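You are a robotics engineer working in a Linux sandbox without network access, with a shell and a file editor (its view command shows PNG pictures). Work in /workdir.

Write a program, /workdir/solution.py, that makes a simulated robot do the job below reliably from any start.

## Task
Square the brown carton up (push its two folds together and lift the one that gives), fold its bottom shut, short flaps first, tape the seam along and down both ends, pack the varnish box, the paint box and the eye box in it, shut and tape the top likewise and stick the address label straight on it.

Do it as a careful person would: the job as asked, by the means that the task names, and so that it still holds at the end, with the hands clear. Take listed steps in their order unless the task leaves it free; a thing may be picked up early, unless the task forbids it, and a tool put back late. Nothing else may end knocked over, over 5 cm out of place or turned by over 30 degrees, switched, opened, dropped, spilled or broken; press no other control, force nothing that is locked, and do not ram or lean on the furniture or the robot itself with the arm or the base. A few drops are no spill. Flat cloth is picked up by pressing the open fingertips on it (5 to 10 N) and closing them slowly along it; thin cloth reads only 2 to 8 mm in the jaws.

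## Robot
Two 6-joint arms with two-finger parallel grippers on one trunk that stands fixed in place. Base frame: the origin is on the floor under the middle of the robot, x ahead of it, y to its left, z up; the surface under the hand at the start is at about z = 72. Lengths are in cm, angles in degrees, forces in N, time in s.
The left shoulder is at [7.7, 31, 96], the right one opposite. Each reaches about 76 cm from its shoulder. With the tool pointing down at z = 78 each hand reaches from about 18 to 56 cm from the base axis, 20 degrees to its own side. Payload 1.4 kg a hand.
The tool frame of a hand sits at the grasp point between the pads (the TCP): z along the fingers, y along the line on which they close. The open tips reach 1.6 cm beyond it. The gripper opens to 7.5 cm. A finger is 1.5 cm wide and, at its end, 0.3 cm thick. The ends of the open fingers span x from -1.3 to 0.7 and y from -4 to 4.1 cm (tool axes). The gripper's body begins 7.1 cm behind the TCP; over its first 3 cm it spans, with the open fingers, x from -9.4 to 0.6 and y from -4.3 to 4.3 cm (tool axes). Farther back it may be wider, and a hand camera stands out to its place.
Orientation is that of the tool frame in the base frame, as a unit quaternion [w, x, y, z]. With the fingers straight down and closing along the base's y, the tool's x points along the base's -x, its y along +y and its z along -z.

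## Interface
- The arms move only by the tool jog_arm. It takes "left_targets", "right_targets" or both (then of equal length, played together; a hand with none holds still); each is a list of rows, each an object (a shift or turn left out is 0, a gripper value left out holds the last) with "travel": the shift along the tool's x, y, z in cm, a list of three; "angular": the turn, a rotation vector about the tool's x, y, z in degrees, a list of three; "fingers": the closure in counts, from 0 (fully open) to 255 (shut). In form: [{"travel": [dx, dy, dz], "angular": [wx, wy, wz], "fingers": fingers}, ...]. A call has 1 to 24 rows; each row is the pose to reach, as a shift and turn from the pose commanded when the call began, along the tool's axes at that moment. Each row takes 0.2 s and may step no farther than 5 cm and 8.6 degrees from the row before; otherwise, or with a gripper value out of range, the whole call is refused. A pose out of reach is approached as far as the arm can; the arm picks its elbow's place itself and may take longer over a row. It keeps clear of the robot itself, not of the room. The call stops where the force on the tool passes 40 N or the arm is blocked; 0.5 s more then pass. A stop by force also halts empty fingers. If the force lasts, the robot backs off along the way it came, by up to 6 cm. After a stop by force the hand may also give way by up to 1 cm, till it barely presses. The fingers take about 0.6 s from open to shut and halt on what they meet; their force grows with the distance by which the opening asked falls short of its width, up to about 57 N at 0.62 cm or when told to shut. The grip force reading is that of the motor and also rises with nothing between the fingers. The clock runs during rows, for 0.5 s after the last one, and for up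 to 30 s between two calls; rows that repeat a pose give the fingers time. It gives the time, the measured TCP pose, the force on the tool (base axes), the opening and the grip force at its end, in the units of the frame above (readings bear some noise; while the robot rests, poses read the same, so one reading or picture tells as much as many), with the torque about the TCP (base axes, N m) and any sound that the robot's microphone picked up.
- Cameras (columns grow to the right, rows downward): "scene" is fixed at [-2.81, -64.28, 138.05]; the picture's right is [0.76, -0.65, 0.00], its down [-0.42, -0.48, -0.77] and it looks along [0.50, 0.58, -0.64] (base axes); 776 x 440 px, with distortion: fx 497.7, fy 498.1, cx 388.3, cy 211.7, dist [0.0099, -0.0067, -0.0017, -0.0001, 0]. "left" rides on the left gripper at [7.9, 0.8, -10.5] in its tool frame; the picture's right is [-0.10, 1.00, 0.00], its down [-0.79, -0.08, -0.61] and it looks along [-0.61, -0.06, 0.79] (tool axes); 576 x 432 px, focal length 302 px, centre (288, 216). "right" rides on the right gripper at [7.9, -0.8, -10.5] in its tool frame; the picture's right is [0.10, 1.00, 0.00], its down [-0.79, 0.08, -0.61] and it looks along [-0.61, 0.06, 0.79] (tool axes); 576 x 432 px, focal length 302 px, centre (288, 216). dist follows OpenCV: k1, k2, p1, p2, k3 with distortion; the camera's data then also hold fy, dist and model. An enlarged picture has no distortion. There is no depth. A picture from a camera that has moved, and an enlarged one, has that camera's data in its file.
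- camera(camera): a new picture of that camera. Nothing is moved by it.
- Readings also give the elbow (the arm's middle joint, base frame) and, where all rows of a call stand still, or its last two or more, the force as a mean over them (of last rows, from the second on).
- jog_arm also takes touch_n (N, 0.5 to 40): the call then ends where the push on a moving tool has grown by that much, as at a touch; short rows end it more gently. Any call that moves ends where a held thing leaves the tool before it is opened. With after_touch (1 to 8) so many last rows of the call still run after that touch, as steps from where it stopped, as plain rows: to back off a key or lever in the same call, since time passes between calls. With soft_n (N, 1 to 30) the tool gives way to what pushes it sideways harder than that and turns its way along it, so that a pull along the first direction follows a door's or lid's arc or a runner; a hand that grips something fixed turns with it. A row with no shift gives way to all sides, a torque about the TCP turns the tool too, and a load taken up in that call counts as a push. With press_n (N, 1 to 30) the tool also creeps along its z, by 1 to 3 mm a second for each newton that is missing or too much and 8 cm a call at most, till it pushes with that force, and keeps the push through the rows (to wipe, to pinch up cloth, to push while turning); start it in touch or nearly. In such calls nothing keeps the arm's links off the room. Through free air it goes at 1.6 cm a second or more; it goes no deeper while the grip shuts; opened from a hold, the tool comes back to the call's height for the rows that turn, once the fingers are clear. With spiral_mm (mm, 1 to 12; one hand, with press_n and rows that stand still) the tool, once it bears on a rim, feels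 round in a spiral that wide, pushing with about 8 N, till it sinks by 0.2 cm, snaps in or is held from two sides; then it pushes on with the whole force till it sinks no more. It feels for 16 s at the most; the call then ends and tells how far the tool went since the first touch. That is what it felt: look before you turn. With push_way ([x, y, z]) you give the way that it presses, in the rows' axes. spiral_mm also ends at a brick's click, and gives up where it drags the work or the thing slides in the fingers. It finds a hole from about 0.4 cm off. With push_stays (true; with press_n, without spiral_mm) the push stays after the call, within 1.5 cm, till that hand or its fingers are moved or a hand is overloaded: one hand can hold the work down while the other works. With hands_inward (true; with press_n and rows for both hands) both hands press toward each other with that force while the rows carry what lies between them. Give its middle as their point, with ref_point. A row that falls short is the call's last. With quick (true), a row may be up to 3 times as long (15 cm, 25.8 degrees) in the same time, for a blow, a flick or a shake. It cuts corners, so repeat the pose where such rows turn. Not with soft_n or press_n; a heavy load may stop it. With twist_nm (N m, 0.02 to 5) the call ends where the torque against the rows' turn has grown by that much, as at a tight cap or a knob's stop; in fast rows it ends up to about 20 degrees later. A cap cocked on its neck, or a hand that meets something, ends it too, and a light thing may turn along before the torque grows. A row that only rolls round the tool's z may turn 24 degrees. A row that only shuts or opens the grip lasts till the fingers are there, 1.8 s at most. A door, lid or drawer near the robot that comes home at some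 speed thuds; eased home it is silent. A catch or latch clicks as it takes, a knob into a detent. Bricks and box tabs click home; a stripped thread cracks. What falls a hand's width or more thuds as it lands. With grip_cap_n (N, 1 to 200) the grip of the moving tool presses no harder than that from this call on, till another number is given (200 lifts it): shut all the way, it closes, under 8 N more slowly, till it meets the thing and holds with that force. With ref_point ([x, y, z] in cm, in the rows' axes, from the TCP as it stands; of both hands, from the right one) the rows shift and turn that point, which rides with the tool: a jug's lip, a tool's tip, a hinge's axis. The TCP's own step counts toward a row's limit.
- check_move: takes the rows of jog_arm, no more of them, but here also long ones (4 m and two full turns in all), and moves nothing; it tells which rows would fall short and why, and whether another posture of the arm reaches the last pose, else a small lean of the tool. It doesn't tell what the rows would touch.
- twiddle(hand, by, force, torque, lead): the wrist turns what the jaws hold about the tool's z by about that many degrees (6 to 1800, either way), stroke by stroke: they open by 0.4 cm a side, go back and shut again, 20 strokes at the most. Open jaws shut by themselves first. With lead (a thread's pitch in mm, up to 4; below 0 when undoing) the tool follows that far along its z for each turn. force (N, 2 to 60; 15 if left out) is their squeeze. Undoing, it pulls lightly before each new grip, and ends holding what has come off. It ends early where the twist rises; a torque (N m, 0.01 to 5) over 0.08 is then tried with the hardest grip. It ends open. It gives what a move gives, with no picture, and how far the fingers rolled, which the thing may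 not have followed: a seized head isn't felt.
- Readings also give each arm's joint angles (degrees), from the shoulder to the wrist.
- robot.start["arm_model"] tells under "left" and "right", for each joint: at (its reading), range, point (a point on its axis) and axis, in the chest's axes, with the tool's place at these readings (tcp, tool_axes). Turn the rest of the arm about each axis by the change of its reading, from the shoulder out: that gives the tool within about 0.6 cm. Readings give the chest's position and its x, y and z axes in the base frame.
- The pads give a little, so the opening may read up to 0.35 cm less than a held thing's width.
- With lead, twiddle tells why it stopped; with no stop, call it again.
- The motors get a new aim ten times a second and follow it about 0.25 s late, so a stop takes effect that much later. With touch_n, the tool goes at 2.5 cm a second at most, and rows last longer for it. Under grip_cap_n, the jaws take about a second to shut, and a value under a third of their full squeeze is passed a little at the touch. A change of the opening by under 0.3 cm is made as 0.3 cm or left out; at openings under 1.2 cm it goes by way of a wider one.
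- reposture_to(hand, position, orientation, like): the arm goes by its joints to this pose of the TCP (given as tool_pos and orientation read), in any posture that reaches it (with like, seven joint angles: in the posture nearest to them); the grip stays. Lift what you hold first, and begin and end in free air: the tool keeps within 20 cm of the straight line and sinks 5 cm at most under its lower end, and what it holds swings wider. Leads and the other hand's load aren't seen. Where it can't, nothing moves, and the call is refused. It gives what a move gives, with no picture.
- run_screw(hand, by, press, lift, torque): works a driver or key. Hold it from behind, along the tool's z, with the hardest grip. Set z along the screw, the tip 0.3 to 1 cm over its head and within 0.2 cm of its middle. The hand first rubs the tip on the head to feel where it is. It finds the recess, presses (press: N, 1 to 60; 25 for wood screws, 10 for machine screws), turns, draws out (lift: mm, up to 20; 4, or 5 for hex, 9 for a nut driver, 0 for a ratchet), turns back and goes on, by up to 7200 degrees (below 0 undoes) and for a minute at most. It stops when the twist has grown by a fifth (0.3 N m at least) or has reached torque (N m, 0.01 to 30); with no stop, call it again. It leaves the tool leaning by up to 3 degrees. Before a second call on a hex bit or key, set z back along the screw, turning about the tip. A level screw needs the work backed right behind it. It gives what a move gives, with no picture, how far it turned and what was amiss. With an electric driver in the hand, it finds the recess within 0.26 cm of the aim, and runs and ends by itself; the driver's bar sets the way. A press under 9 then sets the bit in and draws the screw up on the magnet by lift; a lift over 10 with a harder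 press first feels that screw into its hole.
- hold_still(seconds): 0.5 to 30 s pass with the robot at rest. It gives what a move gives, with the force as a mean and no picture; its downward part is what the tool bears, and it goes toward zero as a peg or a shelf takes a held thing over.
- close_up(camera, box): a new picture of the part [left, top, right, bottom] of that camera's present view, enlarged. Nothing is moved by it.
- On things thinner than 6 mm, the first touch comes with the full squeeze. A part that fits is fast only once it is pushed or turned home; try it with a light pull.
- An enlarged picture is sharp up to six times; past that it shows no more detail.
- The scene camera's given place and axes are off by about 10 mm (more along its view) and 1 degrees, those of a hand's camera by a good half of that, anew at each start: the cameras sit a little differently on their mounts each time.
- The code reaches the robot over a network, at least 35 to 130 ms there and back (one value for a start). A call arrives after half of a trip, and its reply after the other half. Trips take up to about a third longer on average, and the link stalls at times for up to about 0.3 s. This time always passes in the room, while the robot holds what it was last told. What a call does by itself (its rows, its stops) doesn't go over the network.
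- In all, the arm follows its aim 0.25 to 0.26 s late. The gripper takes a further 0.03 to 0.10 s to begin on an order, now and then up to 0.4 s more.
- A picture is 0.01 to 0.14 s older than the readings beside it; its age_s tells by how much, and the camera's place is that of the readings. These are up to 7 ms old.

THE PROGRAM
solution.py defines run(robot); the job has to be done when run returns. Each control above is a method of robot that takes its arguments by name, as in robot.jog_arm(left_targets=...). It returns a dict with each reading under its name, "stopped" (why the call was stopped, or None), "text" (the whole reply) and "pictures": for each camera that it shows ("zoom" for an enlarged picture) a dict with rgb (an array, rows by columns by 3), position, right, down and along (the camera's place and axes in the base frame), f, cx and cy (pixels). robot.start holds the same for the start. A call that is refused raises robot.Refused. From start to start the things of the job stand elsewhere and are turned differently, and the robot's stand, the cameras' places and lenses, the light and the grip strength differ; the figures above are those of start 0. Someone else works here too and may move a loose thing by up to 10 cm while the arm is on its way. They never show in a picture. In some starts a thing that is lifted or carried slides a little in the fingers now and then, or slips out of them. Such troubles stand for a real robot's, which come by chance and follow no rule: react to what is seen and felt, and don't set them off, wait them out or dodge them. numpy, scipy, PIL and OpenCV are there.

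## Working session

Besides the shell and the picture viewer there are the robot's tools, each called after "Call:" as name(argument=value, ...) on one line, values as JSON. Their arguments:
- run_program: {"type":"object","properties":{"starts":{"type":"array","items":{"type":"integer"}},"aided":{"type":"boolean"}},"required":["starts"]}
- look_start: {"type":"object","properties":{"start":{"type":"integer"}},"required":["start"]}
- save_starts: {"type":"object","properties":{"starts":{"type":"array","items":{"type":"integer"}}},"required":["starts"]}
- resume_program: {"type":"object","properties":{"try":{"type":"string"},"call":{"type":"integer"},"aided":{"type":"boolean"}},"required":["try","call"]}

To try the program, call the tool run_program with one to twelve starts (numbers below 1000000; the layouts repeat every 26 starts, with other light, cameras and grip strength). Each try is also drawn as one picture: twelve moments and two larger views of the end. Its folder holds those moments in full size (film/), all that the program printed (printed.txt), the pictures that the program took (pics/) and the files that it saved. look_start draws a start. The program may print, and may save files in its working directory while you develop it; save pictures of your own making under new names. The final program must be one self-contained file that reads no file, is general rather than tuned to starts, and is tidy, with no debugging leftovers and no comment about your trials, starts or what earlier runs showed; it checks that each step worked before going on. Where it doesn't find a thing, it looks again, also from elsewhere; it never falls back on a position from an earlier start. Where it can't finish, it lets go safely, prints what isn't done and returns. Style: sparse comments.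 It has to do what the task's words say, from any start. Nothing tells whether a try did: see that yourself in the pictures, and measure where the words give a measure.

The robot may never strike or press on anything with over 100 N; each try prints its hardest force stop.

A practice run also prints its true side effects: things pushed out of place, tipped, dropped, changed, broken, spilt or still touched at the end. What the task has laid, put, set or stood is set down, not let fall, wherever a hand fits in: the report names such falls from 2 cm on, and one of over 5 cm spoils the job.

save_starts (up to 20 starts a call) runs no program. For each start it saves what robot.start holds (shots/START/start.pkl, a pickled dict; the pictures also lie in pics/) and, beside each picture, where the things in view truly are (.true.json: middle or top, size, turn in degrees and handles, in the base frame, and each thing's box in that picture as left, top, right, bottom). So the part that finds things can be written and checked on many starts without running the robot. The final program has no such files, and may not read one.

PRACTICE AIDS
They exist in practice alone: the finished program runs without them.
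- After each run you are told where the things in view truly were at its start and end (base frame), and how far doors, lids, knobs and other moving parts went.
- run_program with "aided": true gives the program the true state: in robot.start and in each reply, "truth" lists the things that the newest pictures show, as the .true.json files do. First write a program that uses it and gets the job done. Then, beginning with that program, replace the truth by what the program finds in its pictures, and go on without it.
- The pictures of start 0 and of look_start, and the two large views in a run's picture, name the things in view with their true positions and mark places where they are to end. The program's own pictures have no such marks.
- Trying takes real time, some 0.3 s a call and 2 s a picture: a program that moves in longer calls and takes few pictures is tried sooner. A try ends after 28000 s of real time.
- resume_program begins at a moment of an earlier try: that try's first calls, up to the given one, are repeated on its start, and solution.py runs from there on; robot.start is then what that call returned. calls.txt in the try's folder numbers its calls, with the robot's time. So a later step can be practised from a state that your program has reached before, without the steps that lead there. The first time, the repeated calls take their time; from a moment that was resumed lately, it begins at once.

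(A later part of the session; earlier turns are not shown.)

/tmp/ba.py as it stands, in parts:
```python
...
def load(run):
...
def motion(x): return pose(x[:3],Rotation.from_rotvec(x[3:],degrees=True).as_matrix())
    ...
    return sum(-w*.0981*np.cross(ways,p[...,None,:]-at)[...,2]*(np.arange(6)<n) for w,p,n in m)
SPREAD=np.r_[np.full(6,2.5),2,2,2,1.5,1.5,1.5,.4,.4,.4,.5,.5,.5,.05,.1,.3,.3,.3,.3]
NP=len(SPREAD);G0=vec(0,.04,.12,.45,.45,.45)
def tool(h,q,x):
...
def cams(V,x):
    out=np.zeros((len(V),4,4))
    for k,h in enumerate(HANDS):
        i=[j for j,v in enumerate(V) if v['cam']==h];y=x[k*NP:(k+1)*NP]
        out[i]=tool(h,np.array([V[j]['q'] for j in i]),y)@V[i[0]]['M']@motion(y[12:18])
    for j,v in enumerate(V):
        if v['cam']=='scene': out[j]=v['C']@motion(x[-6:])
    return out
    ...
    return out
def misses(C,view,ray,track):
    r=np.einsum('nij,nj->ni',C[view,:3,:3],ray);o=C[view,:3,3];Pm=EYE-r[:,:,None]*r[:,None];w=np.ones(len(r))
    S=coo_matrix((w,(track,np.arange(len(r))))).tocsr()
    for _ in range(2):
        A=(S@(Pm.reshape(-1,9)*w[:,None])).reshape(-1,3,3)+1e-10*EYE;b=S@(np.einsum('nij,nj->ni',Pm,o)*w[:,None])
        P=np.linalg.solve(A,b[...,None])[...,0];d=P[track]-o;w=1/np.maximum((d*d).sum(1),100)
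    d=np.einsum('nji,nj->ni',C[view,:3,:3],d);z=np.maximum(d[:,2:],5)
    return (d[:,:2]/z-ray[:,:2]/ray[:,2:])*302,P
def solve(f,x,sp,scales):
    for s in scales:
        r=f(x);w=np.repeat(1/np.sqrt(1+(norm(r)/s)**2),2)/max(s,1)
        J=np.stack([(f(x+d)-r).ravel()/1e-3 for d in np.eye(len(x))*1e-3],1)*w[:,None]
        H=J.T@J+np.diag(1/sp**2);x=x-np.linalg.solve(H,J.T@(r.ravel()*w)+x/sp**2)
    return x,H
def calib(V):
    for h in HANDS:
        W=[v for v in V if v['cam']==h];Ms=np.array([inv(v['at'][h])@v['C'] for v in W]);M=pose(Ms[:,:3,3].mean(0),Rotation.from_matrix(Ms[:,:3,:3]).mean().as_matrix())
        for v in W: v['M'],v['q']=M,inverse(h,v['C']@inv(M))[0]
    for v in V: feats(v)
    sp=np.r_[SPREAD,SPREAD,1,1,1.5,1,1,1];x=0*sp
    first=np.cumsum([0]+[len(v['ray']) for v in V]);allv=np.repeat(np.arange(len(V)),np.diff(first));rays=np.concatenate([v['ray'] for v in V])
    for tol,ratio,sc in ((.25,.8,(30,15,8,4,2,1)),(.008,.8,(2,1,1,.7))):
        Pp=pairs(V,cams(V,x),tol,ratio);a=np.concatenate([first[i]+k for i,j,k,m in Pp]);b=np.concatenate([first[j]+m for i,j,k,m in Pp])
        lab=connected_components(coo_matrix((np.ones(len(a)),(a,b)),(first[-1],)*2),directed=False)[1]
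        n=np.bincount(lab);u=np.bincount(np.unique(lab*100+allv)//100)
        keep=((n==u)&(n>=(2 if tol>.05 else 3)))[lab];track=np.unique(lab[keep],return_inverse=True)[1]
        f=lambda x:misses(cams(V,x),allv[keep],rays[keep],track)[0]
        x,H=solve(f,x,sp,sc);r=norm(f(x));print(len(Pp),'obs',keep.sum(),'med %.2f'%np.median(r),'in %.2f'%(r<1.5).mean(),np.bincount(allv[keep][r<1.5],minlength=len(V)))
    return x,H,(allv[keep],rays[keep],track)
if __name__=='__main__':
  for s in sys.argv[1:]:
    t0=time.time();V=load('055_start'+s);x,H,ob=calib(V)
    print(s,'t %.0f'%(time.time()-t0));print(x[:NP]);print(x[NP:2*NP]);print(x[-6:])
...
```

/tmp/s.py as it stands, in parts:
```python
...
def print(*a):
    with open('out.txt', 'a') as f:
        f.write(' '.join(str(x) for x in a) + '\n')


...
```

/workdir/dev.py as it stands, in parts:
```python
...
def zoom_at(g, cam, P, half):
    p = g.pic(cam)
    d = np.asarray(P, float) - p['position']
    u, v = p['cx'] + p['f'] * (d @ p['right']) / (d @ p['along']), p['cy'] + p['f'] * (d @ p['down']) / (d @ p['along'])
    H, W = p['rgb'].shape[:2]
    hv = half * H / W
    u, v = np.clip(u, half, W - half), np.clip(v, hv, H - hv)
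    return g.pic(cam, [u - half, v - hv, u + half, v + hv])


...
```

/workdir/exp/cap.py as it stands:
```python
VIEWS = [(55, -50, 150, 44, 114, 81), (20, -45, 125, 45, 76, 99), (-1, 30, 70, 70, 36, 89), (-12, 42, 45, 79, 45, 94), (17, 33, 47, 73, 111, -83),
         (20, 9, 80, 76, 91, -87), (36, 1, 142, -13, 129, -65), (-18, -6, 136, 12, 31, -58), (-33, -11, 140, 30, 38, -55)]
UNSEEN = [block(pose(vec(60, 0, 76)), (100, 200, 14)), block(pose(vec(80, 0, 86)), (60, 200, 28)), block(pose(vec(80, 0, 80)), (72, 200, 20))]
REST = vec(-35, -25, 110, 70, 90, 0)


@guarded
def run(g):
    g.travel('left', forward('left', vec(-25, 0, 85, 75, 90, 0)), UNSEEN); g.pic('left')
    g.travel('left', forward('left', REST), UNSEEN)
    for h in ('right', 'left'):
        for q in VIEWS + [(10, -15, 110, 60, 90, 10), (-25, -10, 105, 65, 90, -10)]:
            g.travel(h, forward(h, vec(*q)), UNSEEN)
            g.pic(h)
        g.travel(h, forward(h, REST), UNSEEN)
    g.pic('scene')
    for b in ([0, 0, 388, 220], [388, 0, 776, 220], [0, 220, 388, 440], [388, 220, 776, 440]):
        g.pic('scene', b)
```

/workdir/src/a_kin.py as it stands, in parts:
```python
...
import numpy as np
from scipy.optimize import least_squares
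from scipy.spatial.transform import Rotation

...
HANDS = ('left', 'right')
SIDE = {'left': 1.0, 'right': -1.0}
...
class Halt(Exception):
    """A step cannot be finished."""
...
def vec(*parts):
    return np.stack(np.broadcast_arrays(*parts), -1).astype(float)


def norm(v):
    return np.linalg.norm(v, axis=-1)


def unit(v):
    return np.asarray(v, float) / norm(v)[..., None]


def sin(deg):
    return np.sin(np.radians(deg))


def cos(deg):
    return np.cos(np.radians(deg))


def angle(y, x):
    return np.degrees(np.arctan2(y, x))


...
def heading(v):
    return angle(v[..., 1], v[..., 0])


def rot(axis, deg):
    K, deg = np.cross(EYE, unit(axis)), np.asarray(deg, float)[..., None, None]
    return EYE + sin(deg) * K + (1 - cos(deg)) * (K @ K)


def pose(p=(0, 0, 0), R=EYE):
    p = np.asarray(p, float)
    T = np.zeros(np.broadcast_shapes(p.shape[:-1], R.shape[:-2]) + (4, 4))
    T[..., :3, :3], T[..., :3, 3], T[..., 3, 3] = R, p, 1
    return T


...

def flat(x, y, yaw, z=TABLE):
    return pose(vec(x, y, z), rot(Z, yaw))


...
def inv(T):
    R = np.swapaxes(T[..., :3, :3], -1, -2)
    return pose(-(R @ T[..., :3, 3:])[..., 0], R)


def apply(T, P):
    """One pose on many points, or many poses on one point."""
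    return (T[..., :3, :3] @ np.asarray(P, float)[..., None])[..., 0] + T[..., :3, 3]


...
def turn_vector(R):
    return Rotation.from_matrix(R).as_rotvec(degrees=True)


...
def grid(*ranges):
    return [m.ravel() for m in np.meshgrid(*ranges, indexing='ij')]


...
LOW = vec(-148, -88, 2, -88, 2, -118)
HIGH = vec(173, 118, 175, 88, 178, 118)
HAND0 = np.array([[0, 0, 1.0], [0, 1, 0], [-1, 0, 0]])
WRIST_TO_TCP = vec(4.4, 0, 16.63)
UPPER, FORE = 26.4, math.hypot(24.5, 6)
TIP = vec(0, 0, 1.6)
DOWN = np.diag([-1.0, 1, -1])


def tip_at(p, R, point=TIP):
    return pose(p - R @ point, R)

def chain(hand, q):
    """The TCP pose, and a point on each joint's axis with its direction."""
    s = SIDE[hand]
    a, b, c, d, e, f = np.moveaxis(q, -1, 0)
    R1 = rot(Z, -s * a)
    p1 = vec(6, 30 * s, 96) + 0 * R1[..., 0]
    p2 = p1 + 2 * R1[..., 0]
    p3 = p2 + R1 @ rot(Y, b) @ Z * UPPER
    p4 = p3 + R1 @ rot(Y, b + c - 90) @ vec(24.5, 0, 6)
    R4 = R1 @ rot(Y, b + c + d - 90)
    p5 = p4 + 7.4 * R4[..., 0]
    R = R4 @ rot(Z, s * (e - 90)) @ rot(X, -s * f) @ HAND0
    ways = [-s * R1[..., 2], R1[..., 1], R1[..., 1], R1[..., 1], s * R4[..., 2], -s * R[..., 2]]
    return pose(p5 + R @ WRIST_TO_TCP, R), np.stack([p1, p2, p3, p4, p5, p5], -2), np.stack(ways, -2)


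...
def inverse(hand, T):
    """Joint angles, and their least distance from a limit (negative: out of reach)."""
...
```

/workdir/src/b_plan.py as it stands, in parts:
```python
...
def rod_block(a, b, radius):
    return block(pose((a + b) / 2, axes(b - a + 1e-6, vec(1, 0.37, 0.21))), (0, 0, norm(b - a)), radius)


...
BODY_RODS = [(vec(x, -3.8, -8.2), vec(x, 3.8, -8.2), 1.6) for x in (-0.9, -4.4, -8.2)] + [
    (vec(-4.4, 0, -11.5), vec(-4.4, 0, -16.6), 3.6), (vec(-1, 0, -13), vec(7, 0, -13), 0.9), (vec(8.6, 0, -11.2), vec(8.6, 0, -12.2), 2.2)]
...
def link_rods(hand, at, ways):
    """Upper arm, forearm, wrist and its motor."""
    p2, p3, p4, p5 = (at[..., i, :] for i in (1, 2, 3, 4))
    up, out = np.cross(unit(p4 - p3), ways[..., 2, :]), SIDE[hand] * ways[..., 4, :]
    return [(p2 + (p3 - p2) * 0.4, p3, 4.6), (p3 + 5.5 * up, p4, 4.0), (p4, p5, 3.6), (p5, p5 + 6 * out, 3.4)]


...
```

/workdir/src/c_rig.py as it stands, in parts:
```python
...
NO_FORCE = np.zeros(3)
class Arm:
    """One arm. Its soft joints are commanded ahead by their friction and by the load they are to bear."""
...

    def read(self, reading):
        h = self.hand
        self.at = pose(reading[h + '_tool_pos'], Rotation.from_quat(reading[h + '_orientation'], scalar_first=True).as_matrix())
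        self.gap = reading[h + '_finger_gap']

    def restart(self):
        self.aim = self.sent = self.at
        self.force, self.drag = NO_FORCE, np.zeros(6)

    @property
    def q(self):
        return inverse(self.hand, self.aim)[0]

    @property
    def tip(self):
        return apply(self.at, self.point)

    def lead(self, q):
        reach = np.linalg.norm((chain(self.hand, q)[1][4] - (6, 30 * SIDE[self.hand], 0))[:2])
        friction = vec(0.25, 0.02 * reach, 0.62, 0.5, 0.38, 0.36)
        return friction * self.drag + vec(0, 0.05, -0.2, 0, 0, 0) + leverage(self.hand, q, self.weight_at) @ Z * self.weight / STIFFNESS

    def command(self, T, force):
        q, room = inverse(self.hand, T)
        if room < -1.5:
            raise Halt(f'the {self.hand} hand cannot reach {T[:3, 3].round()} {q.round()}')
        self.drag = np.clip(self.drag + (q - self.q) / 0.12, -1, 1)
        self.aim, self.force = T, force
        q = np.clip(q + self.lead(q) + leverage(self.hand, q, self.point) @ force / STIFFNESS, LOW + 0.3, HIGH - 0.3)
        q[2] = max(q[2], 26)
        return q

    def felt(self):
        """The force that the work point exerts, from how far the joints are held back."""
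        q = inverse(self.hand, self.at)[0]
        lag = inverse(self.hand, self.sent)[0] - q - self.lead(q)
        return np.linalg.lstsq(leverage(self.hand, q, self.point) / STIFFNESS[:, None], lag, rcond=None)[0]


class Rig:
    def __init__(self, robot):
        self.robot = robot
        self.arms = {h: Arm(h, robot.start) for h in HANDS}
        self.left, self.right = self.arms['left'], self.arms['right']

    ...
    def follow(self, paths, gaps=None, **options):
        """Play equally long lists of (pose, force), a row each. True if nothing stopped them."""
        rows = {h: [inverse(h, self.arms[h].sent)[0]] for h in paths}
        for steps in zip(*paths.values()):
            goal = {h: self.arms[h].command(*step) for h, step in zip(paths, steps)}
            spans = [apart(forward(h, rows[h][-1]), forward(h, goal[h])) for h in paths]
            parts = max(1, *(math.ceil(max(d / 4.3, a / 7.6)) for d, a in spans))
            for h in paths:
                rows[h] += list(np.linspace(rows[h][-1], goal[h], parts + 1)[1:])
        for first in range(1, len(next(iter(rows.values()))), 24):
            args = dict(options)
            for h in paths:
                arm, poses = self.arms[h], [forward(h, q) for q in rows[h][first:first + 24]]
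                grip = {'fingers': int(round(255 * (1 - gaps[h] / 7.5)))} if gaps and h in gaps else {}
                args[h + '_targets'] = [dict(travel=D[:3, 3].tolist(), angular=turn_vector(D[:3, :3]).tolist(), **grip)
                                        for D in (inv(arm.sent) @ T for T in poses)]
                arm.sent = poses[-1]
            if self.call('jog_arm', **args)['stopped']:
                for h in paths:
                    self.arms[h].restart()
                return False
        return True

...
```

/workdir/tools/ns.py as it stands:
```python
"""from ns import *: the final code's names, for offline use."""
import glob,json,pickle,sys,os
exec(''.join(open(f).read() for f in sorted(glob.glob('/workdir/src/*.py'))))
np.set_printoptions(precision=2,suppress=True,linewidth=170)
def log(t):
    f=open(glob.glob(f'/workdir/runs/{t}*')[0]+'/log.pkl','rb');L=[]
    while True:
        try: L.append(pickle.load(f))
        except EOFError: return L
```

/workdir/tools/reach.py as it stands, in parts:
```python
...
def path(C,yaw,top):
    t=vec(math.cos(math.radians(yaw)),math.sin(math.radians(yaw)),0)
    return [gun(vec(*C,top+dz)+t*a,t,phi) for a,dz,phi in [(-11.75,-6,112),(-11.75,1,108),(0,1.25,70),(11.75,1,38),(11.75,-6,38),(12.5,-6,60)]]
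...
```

```bash
cd /workdir && python3 - <<'E'
import re
s=open('/tmp/ba.py').read()
s=s.replace("def misses(C,view,ray,track):","def misses(C,view,ray,track,w0=1):").replace("w=np.ones(len(r))\n    S=coo_matrix((w,","w=np.ones(len(r))\n    S=coo_matrix((w*w0,")
s=s.replace("G0=vec(0,.04,.12,.45,.45,.45)","G0=np.zeros(6)").replace(".05,.1,.3,.3,.3,.3]",".03,.06,.2,.2,.1,.1]")
a=s.index("def solve(");b=s.index("def calib(")
s=s[:a]+'''def solve(f,x,sp,scales):
    u=1
    for s in scales:
        for _ in range(3): u=1/(1+(norm(f(x,u))/s)**2)**(1+(s<3))
        r=f(x,u);w=np.repeat(np.sqrt(u),2)/max(s,1)
        J=np.stack([(f(x+d,u)-r).ravel()/1e-3 for d in np.eye(len(x))*1e-3],1)*w[:,None]
        H=J.T@J+np.diag(1/sp**2);x=x-np.linalg.solve(H,J.T@(r.ravel()*w)+x/sp**2)
    return x,H,u
'''+s[b:]
s=s.replace("f=lambda x:misses(cams(V,x),allv[keep],rays[keep],track)[0]","f=lambda x,u:misses(cams(V,x),allv[keep],rays[keep],track,u)[0]").replace("x,H=solve(f,x,sp,sc);r=norm(f(x))","x,H,u=solve(f,x,sp,sc);r=norm(f(x,u))").replace("(.008,.8,(2,1,1,.7))","(.006,.7,(2,1.5,1.2,1,1))").replace("(allv[keep],rays[keep],track)\n","(allv[keep],rays[keep],track,u)\n")
s=s.replace(",np.bincount(allv[keep][r<1.5],minlength=len(V)))",")")
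open('/tmp/ba.py','w').write(s)
E
python3 /tmp/ba.py 33 26 27 29 38 46 | grep -v '^sd'
cat > /tmp/b3.py <<'E'
import sys; sys.path.insert(0,'/tmp')
from ba import *
rows=[]
for s in '33 26 27 29 38 46'.split():
    V,x,C,ob=pickle.load(open(f'/tmp/cal{s}.pkl','rb'));row=[]
    for k,h in enumerate(HANDS):
        W=[v for v in V if v['cam']==h];M=W[0]['M']@motion(x[k*NP+12:k*NP+18])
        im=np.percentile([v['rgb'] for v in W],80,axis=0).astype(np.uint8)
        for y in(-3.75,3.75):
            d=apply(inv(M),vec(0,y,1.6));u=d[:2]/d[2]*W[0]['f']+W[0]['c'];c=u.round().astype(int)
            t=cv2.resize(im[c[1]-16:c[1]+16,c[0]-16:c[0]+16],None,fx=5,fy=5,interpolation=cv2.INTER_CUBIC)
            cv2.circle(t,tuple(((u-c+16)*5).astype(int).tolist()),2,(255,0,0),-1);row.append(t)
    rows.append(np.concatenate(row,0))
cv2.imwrite('/tmp/m.png',np.concatenate(rows,1)[:,:,::-1])
E
python3 /tmp/b3.py
```

```text
160 obs 3299 med 0.30 in 0.84
249 obs 2171 med 0.36 in 0.79
33 t 11
[ 0.58  0.32  0.35  1.85  1.39 -1.34  0.56 -0.74 -0.25  0.22 -0.62 -0.21  0.32  0.93 -0.46 -0.09  0.21  0.1   0.02  0.   -0.15  0.09 -0.06 -0.03]
[-0.07  0.27 -0.21  1.92 -0.66 -0.02  0.32 -0.75 -0.54 -0.41 -0.52 -0.02 -0.18 -0.13 -0.   -0.45  0.04  0.11  0.01 -0.01 -0.03 -0.06  0.06  0.13]
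[-0.    0.2  -0.97 -0.67  0.45 -0.26]
167 obs 3852 med 0.32 in 0.84
223 obs 2743 med 0.37 in 0.80
26 t 10
[-0.34 -0.19  0.44 -0.82 -0.05 -1.22 -0.3   0.34 -0.18 -0.04 -0.52  0.12 -0.01 -0.11  0.28 -0.07  0.08  0.13  0.05 -0.02 -0.07  0.03 -0.08  0.08]
[ 0.1   0.64 -0.41 -0.18 -2.81 -3.62  0.37  0.18  0.01 -0.61 -0.24  0.04  0.47  0.47  0.99 -0.87  0.47 -0.03  0.02  0.03 -0.22 -0.2  -0.1   0.07]
[ 0.07  0.05 -0.24 -0.02 -0.2   0.41]
147 obs 2884 med 0.63 in 0.65
155 obs 1791 med 0.42 in 0.72
27 t 9
[ 0.98  0.29 -0.26  1.21 -0.18  0.88 -0.17  2.07 -3.15  0.55 -1.46 -0.36  0.1   0.02 -0.27  0.01  0.11 -0.01  0.02 -0.02  0.09 -0.03 -0.04  0.06]
[ 0.43 -0.15  0.    2.01  1.08  1.51  0.53 -0.7   0.73 -0.16  0.43  0.15  0.15  0.41  0.3  -0.32  0.15  0.12  0.04  0.02 -0.18  0.03  0.    0.08]
[-0.06 -0.24 -1.49  0.8  -0.82  0.57]
162 obs 3379 med 0.47 in 0.68
215 obs 1962 med 0.40 in 0.75
29 t 8
[ 0.39  0.68  0.29  3.51  0.19 -2.73  0.15  0.12  0.4  -0.12 -0.72 -0.14 -0.94 -0.62 -0.58  0.48  0.    0.52  0.01  0.02 -0.23  0.09 -0.07  0.06]
[ 0.07  0.38  0.17 -0.48 -0.44  4.14 -1.38 -0.55  0.07 -0.29 -1.12  0.03  0.31 -0.05  1.04 -0.33 -0.26 -0.13  0.01 -0.04 -0.13 -0.06  0.09  0.1 ]
[-0.32  0.04  0.28 -0.53 -0.16 -0.53]
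142 obs 2814 med 0.73 in 0.70
185 obs 1665 med 0.39 in 0.76
38 t 9
[-0.01  1.25 -0.1   5.49 -0.53  2.6   1.54  0.17  0.06  0.29 -0.78  0.    0.25  0.06 -1.07  0.04  0.39  0.05 -0.01 -0.01  0.11  0.06 -0.01  0.07]
[ 0.23  0.11  0.19 -2.63  0.78  0.58 -1.47 -0.25  0.31 -0.23 -0.62  0.08  0.11  0.2  -0.52 -0.53  0.56  0.42  0.02 -0.07 -0.22  0.02  0.08  0.17]
[-0.02  0.05  0.18 -0.35 -0.63  0.03]
169 obs 3152 med 0.34 in 0.83
228 obs 2144 med 0.42 in 0.78
46 t 10
[ 0.19  0.01 -0.32 -3.5  -0.23  2.38 -1.29 -0.09  0.4   0.41  0.04 -0.07  0.3   0.12 -0.36 -0.14  0.33  0.    0.05 -0.01 -0.05 -0.08 -0.06  0.09]
[ 0.29 -0.12 -0.19  0.08  1.25  0.9   0.24  0.25 -0.38  0.22 -0.48  0.11 -0.12  0.55  0.08 -0.29  0.17  0.22  0.03  0.07 -0.26 -0.05  0.08  0.07]
[ 0.26  0.01  0.   -0.42  0.4   0.33]
```

View /tmp/m.png

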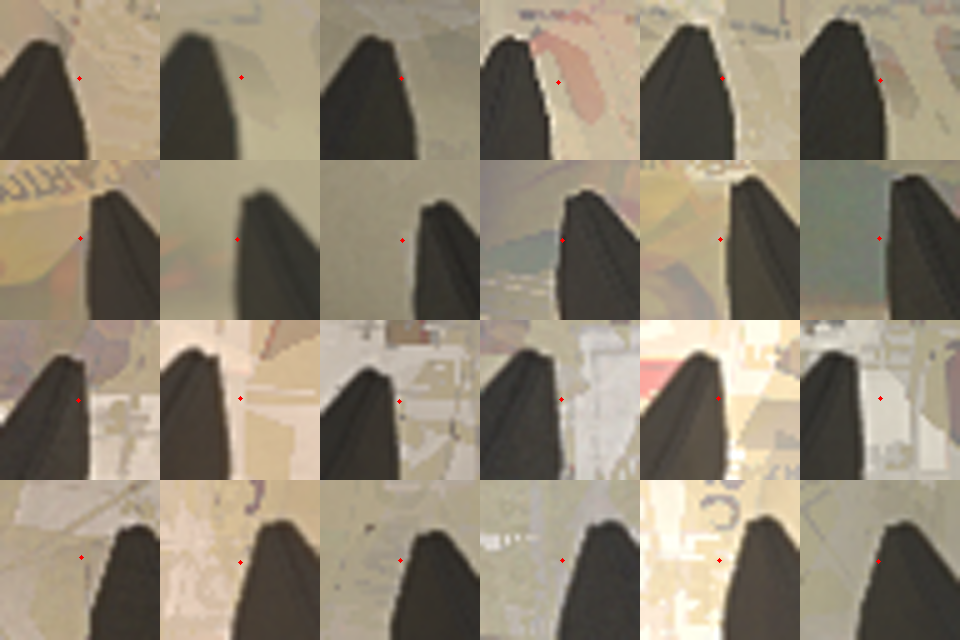

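```bash
cd /workdir
cat > /tmp/a.py <<'E'
import sys; sys.path.insert(0,'/tmp')
from ba import *
for s in '33 26 27 29 38 46'.split():
    L=[e for e in log('055_start'+s) if e['pics']]
    for h in HANDS:
        A=np.array([(e['arms'][h]['at'],e['arms'][h]['aim']) for e in L if h in e['pics']])
        d=A[:,0,:3,3]-A[:,1,:3,3];w=turn_vector(A[:,0,:3,:3]@np.swapaxes(A[:,1,:3,:3],1,2));dq=inverse(h,A[:,0])[0]-inverse(h,A[:,1])[0]
        print(s,h[0],d.mean(0),d.std(0),w.mean(0),w.std(0),'q',dq.mean(0),dq.std(0))
E
python3 /tmp/a.py
```

```text
33 l [-0.01 -0.02 -0.  ] [0.06 0.09 0.09] [-0.03 -0.   -0.08] [0.23 0.22 0.16] q [ 0.09  0.1  -0.19  0.2   0.02 -0.04] [0.28 0.24 0.42 0.32 0.37 0.3 ]
33 r [ 0.02  0.03 -0.08] [0.08 0.1  0.23] [-0.15  0.12  0.05] [0.24 0.36 0.1 ] q [ 0.08  0.11 -0.06  0.12  0.09 -0.05] [0.13 0.2  0.34 0.36 0.27 0.25]
26 l [ 0.01  0.04 -0.02] [0.06 0.09 0.2 ] [-0.02  0.12  0.05] [0.22 0.33 0.19] q [-0.06  0.01 -0.06  0.14 -0.06  0.02] [0.12 0.21 0.33 0.24 0.23 0.2 ]
26 r [ 0.03  0.01 -0.1 ] [0.05 0.07 0.17] [-0.03  0.2  -0.01] [0.22 0.24 0.12] q [-0.02  0.18 -0.09  0.09  0.    0.01] [0.17 0.16 0.26 0.19 0.31 0.19]
27 l [ 0.01  0.01 -0.07] [0.07 0.07 0.11] [ 0.08  0.14 -0.06] [0.22 0.17 0.26] q [ 0.02  0.14 -0.1   0.14  0.03 -0.08] [0.09 0.17 0.31 0.22 0.23 0.28]
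27 r [-0.    0.02 -0.1 ] [0.08 0.09 0.23] [-0.14  0.18  0.02] [0.25 0.39 0.15] q [ 0.05  0.13 -0.07  0.08  0.1   0.01] [0.16 0.27 0.48 0.35 0.29 0.19]
29 l [ 0.02  0.01 -0.01] [0.1  0.08 0.12] [ 0.04 -0.04 -0.01] [0.18 0.35 0.15] q [ 0.07  0.03 -0.09  0.01  0.01  0.09] [0.27 0.32 0.43 0.46 0.35 0.32]
29 r [ 0.03 -0.03 -0.11] [0.1  0.11 0.12] [-0.    0.15  0.01] [0.33 0.26 0.19] q [-0.08  0.14  0.   -0.08 -0.03 -0.07] [0.23 0.3  0.36 0.34 0.38 0.37]
38 l [ 0.02  0.02 -0.07] [0.12 0.08 0.14] [-0.02 -0.01 -0.01] [0.21 0.32 0.26] q [-0.08  0.05  0.13 -0.19 -0.14 -0.05] [0.2  0.3  0.39 0.47 0.23 0.25]
38 r [-0.01  0.01 -0.06] [0.09 0.11 0.15] [-0.14  0.14  0.07] [0.14 0.29 0.22] q [ 0.    0.02  0.02  0.03  0.03 -0.03] [0.33 0.39 0.67 0.56 0.4  0.39]
46 l [ 0.01  0.05 -0.09] [0.11 0.11 0.24] [0.13 0.18 0.06] [0.28 0.43 0.12] q [-0.02  0.14 -0.13  0.19  0.07  0.02] [0.17 0.35 0.38 0.45 0.28 0.31]
46 r [ 0.02 -0.02 -0.06] [0.09 0.08 0.22] [-0.06  0.21 -0.06] [0.21 0.23 0.13] q [-0.08  0.18 -0.19  0.15 -0.01  0.03] [0.32 0.31 0.43 0.42 0.36 0.35]
```

```bash
cd /workdir && cp -r src src_old && python3 - <<'E'
s=open('src/a_kin.py').read()
a=s.index("def chain(hand, q):")
s=s[:a]+'''def ideal_chain(hand, q):
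    """The TCP pose, and a point on each joint's axis with its direction, as the robot reckons them."""
    s = SIDE[hand]
    a, b, c, d, e, f = np.moveaxis(q, -1, 0)
    R1 = rot(Z, -s * a)
    p1 = SHOULDER[hand] + 0 * R1[..., 0]
    p2 = p1 + 2 * R1[..., 0]
    p3 = p2 + R1 @ rot(Y, b) @ Z * UPPER
    p4 = p3 + R1 @ rot(Y, b + c - 90) @ vec(24.5, 0, 6)
    R4 = R1 @ rot(Y, b + c + d - 90)
    p5 = p4 + 7.4 * R4[..., 0]
    R = R4 @ rot(Z, s * (e - 90)) @ rot(X, -s * f) @ HAND0
    ways = [-s * R1[..., 2], R1[..., 1], R1[..., 1], R1[..., 1], s * R4[..., 2], -s * R[..., 2]]
    return pose(p5 + R @ WRIST_TO_TCP, R), np.stack([p1, p2, p3, p4, p5, p5], -2), np.stack(ways, -2)


def ideal_inverse(hand, T):
    """Joint angles, and how much farther the arm could stretch."""
    s = SIDE[hand]
    w = apply(T, -WRIST_TO_TCP) - SHOULDER[hand]
    yaw = heading(w)
    M = rot(Z, -yaw) @ T[..., :3, :3] @ HAND0.T
    pitch, roll = angle(-M[..., 2, 0], M[..., 0, 0]), angle(-M[..., 1, 2], M[..., 1, 1])
    side = np.degrees(np.arcsin(np.clip(M[..., 1, 0], -1, 1)))
    r, h = norm(w[..., :2]) - 2 - 7.4 * cos(pitch), w[..., 2] + 7.4 * sin(pitch)
    d = np.hypot(r, h)
    bend = np.degrees(np.arccos(np.clip((d * d - UPPER ** 2 - FORE ** 2) / (2 * UPPER * FORE), -1, 1)))
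    q2, q3 = angle(r, h) - angle(FORE * sin(bend), UPPER + FORE * cos(bend)), bend + angle(6, 24.5)
    return vec(-s * yaw, q2, q3, pitch - q2 - q3 + 90, 90 + s * side, -s * roll), UPPER + FORE - 0.3 - d


def chain(hand, q):
    """Like ideal_chain, but where the calibrated arm truly is."""
    base, zero = ERRORS[hand]
    T, at, ways = ideal_chain(hand, q + zero)
    return base @ T, apply(base, at), ways @ base[:3, :3].T


def forward(hand, q):
    return chain(hand, q)[0]


def inverse(hand, T):
    """Motor angles, and their least distance from a limit (negative: out of reach)."""
    base, zero = ERRORS[hand]
    q, slack = ideal_inverse(hand, inv(base) @ T)
    q = q - zero
    return q, np.minimum(np.minimum(q - LOW, HIGH - q).min(-1), slack * 8)


def leverage(hand, q, point):
    """Joint torques (N m) per newton at a point given in the tool frame."""
    T, at, ways = chain(hand, q)
    return np.cross(ways, apply(T, point) - at) / 100
'''
s=s.replace("DOWN = np.diag([-1.0, 1, -1])\n","DOWN = np.diag([-1.0, 1, -1])\nSHOULDER = {h: vec(6, 30 * SIDE[h], 96) for h in HANDS}\nERRORS = {}  # by hand: the arm's true base pose and its joints' zero offsets\n")
s=s.replace("def flat(x, y, yaw","def motion(x):\n    return pose(x[..., :3], Rotation.from_rotvec(x[..., 3:6], degrees=True).as_matrix())\n\n\ndef flat(x, y, yaw")
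s=s.replace("from scipy.optimize import least_squares\n","from scipy.sparse import coo_matrix\nfrom scipy.sparse.csgraph import connected_components\n")
open('src/a_kin.py','w').write(s)
s=open('src/c_rig.py').read()
a=s.index("    def read(self");b=s.index("    def lead(")
s=s[:a]+'''    def read(self, reading):
        h = self.hand
        self.reported = pose(reading[h + '_tool_pos'], Rotation.from_quat(reading[h + '_orientation'], scalar_first=True).as_matrix())
        self.angles = ideal_inverse(h, self.reported)[0]
        self.gap = reading[h + '_finger_gap']

    def restart(self):
        self.q = self.sent = self.angles
        self.force, self.drag = NO_FORCE, np.zeros(6)

    @property
    def at(self):
        return forward(self.hand, self.angles)

    @property
    def aim(self):
        return forward(self.hand, self.q)

    @property
    def tip(self):
        return apply(self.at, self.point)

'''+s[b:]
s=s.replace("np.linalg.norm((chain(self.hand, q)[1][4] - (6, 30 * SIDE[self.hand], 0))[:2])","norm((chain(self.hand, q)[1][4] - SHOULDER[self.hand])[:2])")
s=s.replace("self.aim, self.force = T, force","self.q, self.force = q, force")
s=s.replace('''        q = inverse(self.hand, self.at)[0]
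        lag = inverse(self.hand, self.sent)[0] - q - self.lead(q)
        return np.linalg.lstsq(leverage(self.hand, q, self.point)''','''        lag = self.sent - self.angles - self.lead(self.angles)
        return np.linalg.lstsq(leverage(self.hand, self.angles, self.point)''')
s=s.replace("rows = {h: [inverse(h, self.arms[h].sent)[0]] for h in paths}","rows = {h: [self.arms[h].sent] for h in paths}")
s=s.replace("arm, poses = self.arms[h], [forward(h, q) for q in rows[h][first:first + 24]]","arm, poses = self.arms[h], ideal_chain(h, np.array(rows[h][first - 1:first + 24]))[0]")
s=s.replace("for D in (inv(arm.sent) @ T for T in poses)]\n                arm.sent = poses[-1]","for D in inv(poses[0]) @ poses[1:]]\n                arm.sent = rows[h][:first + 24][-1]")
s=s.replace("        self.robot = robot\n","        self.robot = robot\n        ERRORS.update({h: (pose(), np.zeros(6)) for h in HANDS})\n")
open('src/c_rig.py','w').write(s)
E
cat > src/d_sight.py <<'E'


# ------------------------------------------------------------------- sight

def corners(low, high):
    return vec(*grid(*zip(low, high)))


def arm_hulls(hand, q, gap):
    """Point sets whose hulls cover the gripper, and those that cover the rest of the arm."""
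    T, at, ways = chain(hand, q)
    finger = np.concatenate([corners((-1.5, -0.25, 1), (0.9, 0.55, 1.85)), corners((-5, -0.25, -5), (0.9, 2.9, -4)), corners((-9.5, -0.25, -7), (0.9, 2, -6))])
    gripper = [(finger + Y * gap / 2) * (1, s, 1) for s in (-1, 1)] + [corners((-10, -5.5, -10), (1.6, 5.5, -6.3))]
    rods = [(apply(T, a), apply(T, b), r) for a, b, r in BODY_RODS[3:]] + link_rods(hand, at, ways) + [(at[0] - 6 * Z, at[2], 5.0)]
    return [apply(T, P) for P in gripper], [rod_hull(*rod) for rod in rods]


def rod_hull(a, b, radius):
    T, half, _ = rod_block(a, b, 0)
    return apply(inv(T), corners(-half - radius, half + radius))


class View:
    """A picture without distortion, the pose of its camera, and where the robot hides the room."""

    def __init__(self, camera, picture, arms):
        self.camera, self.f, self.centre = camera, picture['f'], vec(picture['cx'], picture['cy']) - 0.5
        self.rgb = np.ascontiguousarray(picture['rgb'], np.uint8)
        if picture.get('dist') is not None:
            lens = lambda fy: np.array([[self.f, 0, self.centre[0]], [0, fy, self.centre[1]], [0, 0, 1]])
            self.rgb = cv2.undistort(self.rgb, lens(picture['fy']), np.asarray(picture['dist'], float), None, lens(self.f))
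        self.reported = pose(picture['position'], Rotation.from_matrix(np.transpose([picture[k] for k in ('right', 'down', 'along')])).as_matrix())
        self.arms = {h: (arm.angles, arm.gap, arm.load) for h, arm in arms.items()}
        if camera in HANDS:
            self.mount = inv(arms[camera].reported) @ self.reported

    def place(self, mounts):
        given, error = mounts[self.camera]
        self.pose = self.reported @ error
        if self.camera in HANDS:
            self.q = ideal_inverse(self.camera, self.reported @ inv(given))[0]
            self.pose = forward(self.camera, self.q) @ given @ error
        hulls = [corners((-27, -42, 86), (13, 42, 90.5))]
        for h, (q, gap, load) in self.arms.items():
            gripper, rest = arm_hulls(h, q, gap)
            hulls += gripper + rest * (h != self.camera) + [rod_hull(*apply(forward(h, q), [a, b]), r) for a, b, r in load]
        self.free = self.cover(hulls) == 0
        return self

    def project(self, P):
        d = (P - self.pose[:3, 3]) @ self.pose[:3, :3]
        return d[..., :2] / np.maximum(d[..., 2:], 0.5) * self.f + self.centre, d[..., 2]

    def cover(self, hulls):
        mask = np.zeros(self.rgb.shape[:2], np.uint8)
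        for P in hulls:
            px, depth = self.project(np.concatenate([P, ((P + P[:, None]) / 2).reshape(-1, 3)]))
            if (depth > 1).any():
                cv2.fillConvexPoly(mask, cv2.convexHull(px[depth > 1].round().astype(np.int32)), 1)
        return mask

    def sample(self, image, P):
        """The image's values at these points, and which of them are in view."""
        px, depth = self.project(P)
        size = vec(*self.free.shape[::-1]) - 1
        u, v = np.moveaxis(np.clip(px, 0, size).round().astype(int), -1, 0)
        return image[v, u], self.free[v, u] & (depth > 1) & ((px >= 0) & (px <= size)).all(-1)


# ------------------------------------------------------------- calibration

ARM_SPREAD = np.repeat([1, 2.5, 1.5, 1, 0.5, 0.5], 3)
SPREAD = np.concatenate([ARM_SPREAD, ARM_SPREAD, (1, 1, 1.5, 1, 1, 1)])


def features(view):
    keep = cv2.erode(view.free.astype(np.uint8), np.ones((9, 9), np.uint8))
    points, looks = cv2.SIFT_create(1500, contrastThreshold=0.02, enable_precise_upscale=True).detectAndCompute(cv2.cvtColor(view.rgb, cv2.COLOR_RGB2GRAY), keep)
    if len(points) < 2:
        return np.tile(Z, (2, 1)), np.zeros((2, 128), np.float32)
    xy = (np.array([p.pt for p in points]) - view.centre) / view.f
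    return unit(vec(*xy.T, 1)), np.sqrt(looks / looks.sum(1, keepdims=True))


def matches(A, B, first, second, slack, ratio):
    """Features of two pictures that look alike and fit the cameras' poses A and B."""
    t, a, b = unit(A[:3, 3] - B[:3, 3]), first[0] @ A[:3, :3].T, second[0] @ B[:3, :3].T
    possible = (np.abs(unit(np.cross(t, a)) @ b.T) < slack) & (b @ t > (a @ t)[:, None] - slack)
    D = np.where(possible, 2 - 2 * first[1] @ second[1].T, 4)
    i, j, (best, next_best) = np.arange(len(D)), D.argmin(1), np.partition(D, 1, 1)[:, :2].T
    i = i[(D.argmin(0)[j] == i) & (best < ratio ** 2 * next_best) & (best < 0.3)]
    if slack > 0.05 and len(i) >= 10:
        rays = first[0][i], second[0][j[i]]
        agree = cv2.findEssentialMat(*(r[:, :2] / r[:, 2:] for r in rays), EYE, cv2.RANSAC, 0.999, 1 / 300)[1]
        i = i[:0] if agree is None else i[agree[:, 0] > 0]
    i = i[:len(i) * (len(i) >= 10)]
    return i, j[i]


def triangulate(C, rays, track, weights):
    """The points that the rays of each track meet in, and the rays' misses in pixels."""
    way, eye = np.einsum('nij,nj->ni', C[:, :3, :3], rays), C[:, :3, 3]
    across, near = EYE - way[:, :, None] * way[:, None], np.ones(len(way))
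    total = coo_matrix((weights, (track, np.arange(len(way))))).tocsr()
    for _ in range(2):
        A = (total @ (across.reshape(-1, 9) * near[:, None])).reshape(-1, 3, 3) + 1e-10 * EYE
        points = np.linalg.solve(A, (total @ (np.einsum('nij,nj->ni', across, eye) * near[:, None]))[..., None])[..., 0]
        d = np.einsum('nji,nj->ni', C[:, :3, :3], points[track] - eye)
        near = 1 / np.maximum((d * d).sum(1), 100)
    return points, (d[:, :2] / np.maximum(d[:, 2:], 5) - rays[:, :2] / rays[:, 2:]) * 300


def calibrate(views, mounts):
    """Bundle adjustment of the arms' and cameras' errors. Gives the points that were seen."""
    found = [features(v) for v in views]
    first = np.cumsum([0] + [len(rays) for rays, _ in found])
    owner, rays = np.repeat(np.arange(len(views)), np.diff(first)), np.concatenate([rays for rays, _ in found])
    reported = np.array([v.reported for v in views])

    def adopt(x):
        mounts['scene'] = None, motion(x[-6:])
        C = reported @ mounts['scene'][1]
        for h, y in zip(HANDS, x[:-6].reshape(2, -1)):
            ERRORS[h] = pose(SHOULDER[h]) @ motion(y[6:12]) @ pose(-SHOULDER[h]), y[:6]
            mounts[h] = mounts[h][0], motion(y[12:])
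            own = [v.camera == h for v in views]
            C[own] = forward(h, np.array([v.q for v in views if v.camera == h])) @ mounts[h][0] @ mounts[h][1]
        return C

    x = 0 * SPREAD
    for slack, ratio, scales in ((0.25, 0.8, (30, 20, 12, 8, 5, 3, 2)), (0.012, 0.7, (3, 2, 1.5, 1)), (0.006, 0.7, (1.5, 1, 1))):
        C = adopt(x)
        links = np.concatenate([np.array(matches(C[i], C[j], found[i], found[j], slack, ratio)) + first[[i, j], None]
                                for i in range(len(views)) for j in range(i) if norm(C[i, :3, 3] - C[j, :3, 3]) > 3], 1)
        label = connected_components(coo_matrix((np.ones(links.shape[1]), tuple(links)), (first[-1],) * 2), directed=False)[1]
        length, distinct = np.bincount(label), np.bincount(np.unique(label * 100 + owner) // 100)
        keep = ((length == distinct) & (length >= 2 + (slack < 0.05)))[label]
        if keep.sum() < 200:
            raise Halt('the cameras see too little to calibrate the arms')
        track, weights = np.unique(label[keep], return_inverse=True)[1], np.ones(keep.sum())
        for scale in scales:
            solve = lambda x: triangulate(adopt(x)[owner[keep]], rays[keep], track, weights ** (slack < 0.05))
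            for _ in range(3):
                weights = (1 + (norm(solve(x)[1]) / scale) ** 2) ** -(1.0 + (scale < 2))
            points, miss = solve(x)
            w = np.repeat(np.sqrt(weights), 2) / scale
            J = np.stack([(solve(x + d)[1] - miss).ravel() * w * 1000 for d in np.eye(len(x)) / 1000], 1)
            x = x - np.linalg.solve(J.T @ J + np.diag(SPREAD ** -2.0), J.T @ (miss.ravel() * w) + x / SPREAD ** 2)
    adopt(x)
    return points[np.bincount(track, weights) > 2.5]
E
cat > tools/ns.py <<'E'
"""from ns import *: the final code's names, for offline use."""
import glob,json,pickle,sys,os,time,types
exec(compile(''.join(open(f).read() for f in sorted(glob.glob('/workdir/src/*.py'))),'/tmp/all.py','exec'))
open('/tmp/all.py','w').write(''.join(open(f).read() for f in sorted(glob.glob('/workdir/src/*.py'))))
np.set_printoptions(precision=2,suppress=True,linewidth=170)
ERRORS.update({h:(pose(),np.zeros(6)) for h in HANDS})
def log(t):
    f=open(glob.glob(f'/workdir/runs/{t}*')[0]+'/log.pkl','rb');L=[]
    while True:
        try: L.append(pickle.load(f))
        except EOFError: return L
def views_of(run):
    """All pictures of a try as (unplaced) Views, with .truth, .n"""
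    d=glob.glob(f'/workdir/runs/{run}*')[0];V=[]
    fs=sorted(f for f in glob.glob(d+'/pics/*.png') if '/000_' not in f)
    L=[e for e in log(run) if e['pics']]
    for f,e in zip(fs[len(fs)-len(L):],L):
        cam,p=next(iter(e['pics'].items()));arms={}
        for h in HANDS: arms[h]=Arm(h,e['r']);arms[h].load=e['arms'][h]['load']
        v=View(e.get('cam') or ('scene' if cam=='zoom' else cam),{**p,'rgb':cv2.imread(f)[:,:,::-1]},arms);v.truth,v.n,v.zoom,v.entry=e['r'].get('truth'),e['n'],cam=='zoom',e;V.append(v)
    return V
def save(f,im): cv2.imwrite(f,np.ascontiguousarray(im[:,:,::-1]))
def sheet(ims,cols,w=384,f='/tmp/m.png'):
    ims=[cv2.resize(i,(w,w*i.shape[0]//i.shape[1]),interpolation=cv2.INTER_AREA) for i in ims];H=max(i.shape[0] for i in ims)
    ims=[np.pad(i,((0,H-i.shape[0]),(0,0),(0,0))) for i in ims];ims+=[ims[0]*0]*(-len(ims)%cols)
    save(f,np.concatenate([np.concatenate(ims[i:i+cols],1) for i in range(0,len(ims),cols)]))
E
cat > /tmp/a.py <<'E'
import sys; sys.path.insert(0,'/workdir/tools')
from ns import *
os.makedirs('/workdir/cache',exist_ok=True)
for s in '33 26 27 29 38 46'.split():
    ERRORS.update({h:(pose(),np.zeros(6)) for h in HANDS})
    V=[v for v in views_of('055_start'+s) if not v.zoom];t=time.time()
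    mounts={'scene':(None,pose()),**{h:(next(v.mount for v in V if v.camera==h),pose()) for h in HANDS}}
    for v in V: v.place(mounts)
    P=calibrate(V,mounts)
    for v in V: v.place(mounts)
    print(s,len(P),'%.0f'%(time.time()-t),[(ERRORS[h][1],apply(ERRORS[h][0],SHOULDER[h])-SHOULDER[h]) for h in HANDS])
    pickle.dump((V,mounts,dict(ERRORS),P),open(f'/workdir/cache/cal{s}.pkl','wb'))
ims=[]
for i in (0,1,8,18,19,23):
    v=V[i];im=v.rgb.copy();cv2.drawContours(im,cv2.findContours((~v.free).astype(np.uint8),cv2.RETR_LIST,1)[0],-1,(0,255,0),1);ims.append(im)
sheet(ims,3,500)
E
python3 /tmp/a.py
```

```text
Traceback (most recent call last):
  File "/tmp/a.py", line 6, in <module>
    V=[v for v in views_of('055_start'+s) if not v.zoom];t=time.time()
                  ~~~~~~~~^^^^^^^^^^^^^^^
  File "/workdir/tools/ns.py", line 19, in views_of
    for h in HANDS: arms[h]=Arm(h,e['r']);arms[h].load=e['arms'][h]['load']
                            ~~~^^^^^^^^^^
  File "/tmp/all.py", line 312, in __init__
    self.read(reading)
    ~~~~~~~~~^^^^^^^^^
  File "/tmp/all.py", line 317, in read
    self.reported = pose(reading[h + '_tool_pos'], Rotation.from_quat(reading[h + '_orientation'], scalar_first=True).as_matrix())
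                         ~~~~~~~^^^^^^^^^^^^^^^^^
KeyError: 'left_tool_pos'
```

View /tmp/m.png

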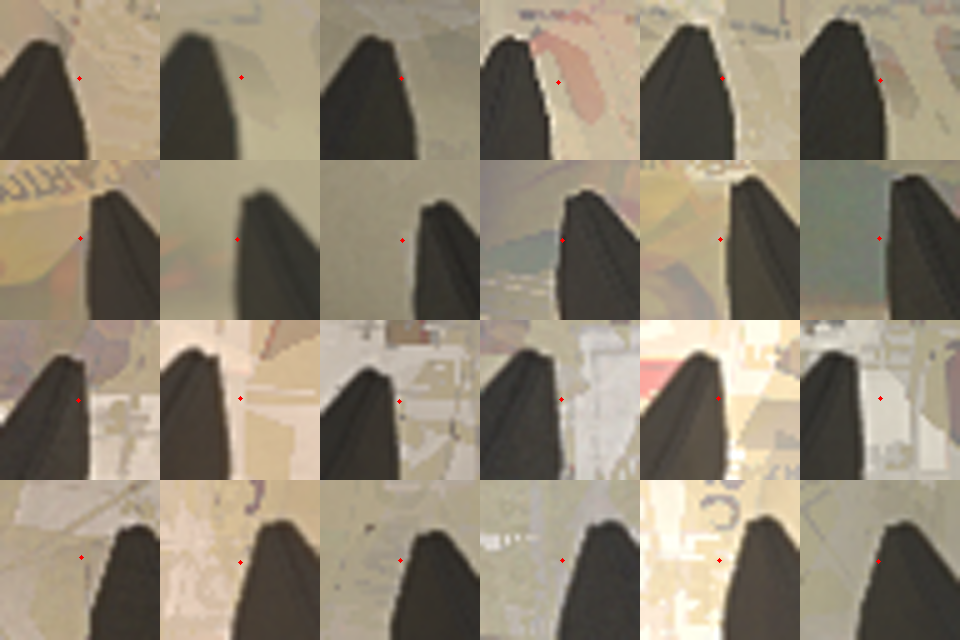

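```bash
cd /workdir && python3 - <<'E'
s=open('tools/ns.py').read()
s=s.replace("for h in HANDS: arms[h]=Arm(h,e['r']);arms[h].load=e['arms'][h]['load']","""for h in HANDS:
            a=arms[h]=types.SimpleNamespace(**e['arms'][h])
            if not hasattr(a,'reported'): a.reported=a.at;a.angles=ideal_inverse(h,a.at)[0]""")
open('tools/ns.py','w').write(s)
E
python3 /tmp/a.py
```

```text
33 171 10 [(array([ 0.31,  0.65,  0.27,  1.38,  1.35, -1.32]), array([ 0.28, -0.51, -0.  ])), (array([-0.  ,  0.57, -0.25,  1.72, -0.58, -0.21]), array([ 0.35, -0.64, -0.42]))]
26 238 8 [(array([-0.25,  0.41, -0.09, -1.08, -0.08, -1.25]), array([-0.24,  0.41,  0.21])), (array([ 0.05,  0.65, -0.41, -0.4 , -2.81, -3.71]), array([0.61, 0.03, 0.2 ]))]
27 168 8 [(array([ 0.17,  0.19, -0.29,  1.17, -0.23,  0.88]), array([ 0.28,  0.41, -0.34])), (array([ 0.19,  0.35, -0.12,  1.72,  1.1 ,  1.43]), array([ 0.44,  0.16, -0.28]))]
29 214 6 [(array([ 0.06,  0.84,  0.54,  2.9 ,  0.17, -3.02]), array([ 0.2 , -0.1 ,  0.55])), (array([ 0.05,  0.89, -0.17, -0.68, -0.34,  4.01]), array([-1.09, -0.32,  0.46]))]
38 180 6 [(array([-0.1 ,  0.83, -0.33,  5.9 , -0.64,  2.43]), array([ 1.57,  0.42, -0.24])), (array([ 0.23,  0.9 , -0.39, -2.93,  0.88,  0.52]), array([-1.61, -0.21,  0.19]))]
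46 158 7 [(array([ 0.23,  0.72, -0.71, -3.83, -0.23,  2.39]), array([-1.15,  0.39,  0.09])), (array([ 0.2 ,  0.85,  0.02, -0.5 ,  1.37,  0.9 ]), array([ 0.31,  0.09, -0.07]))]
```

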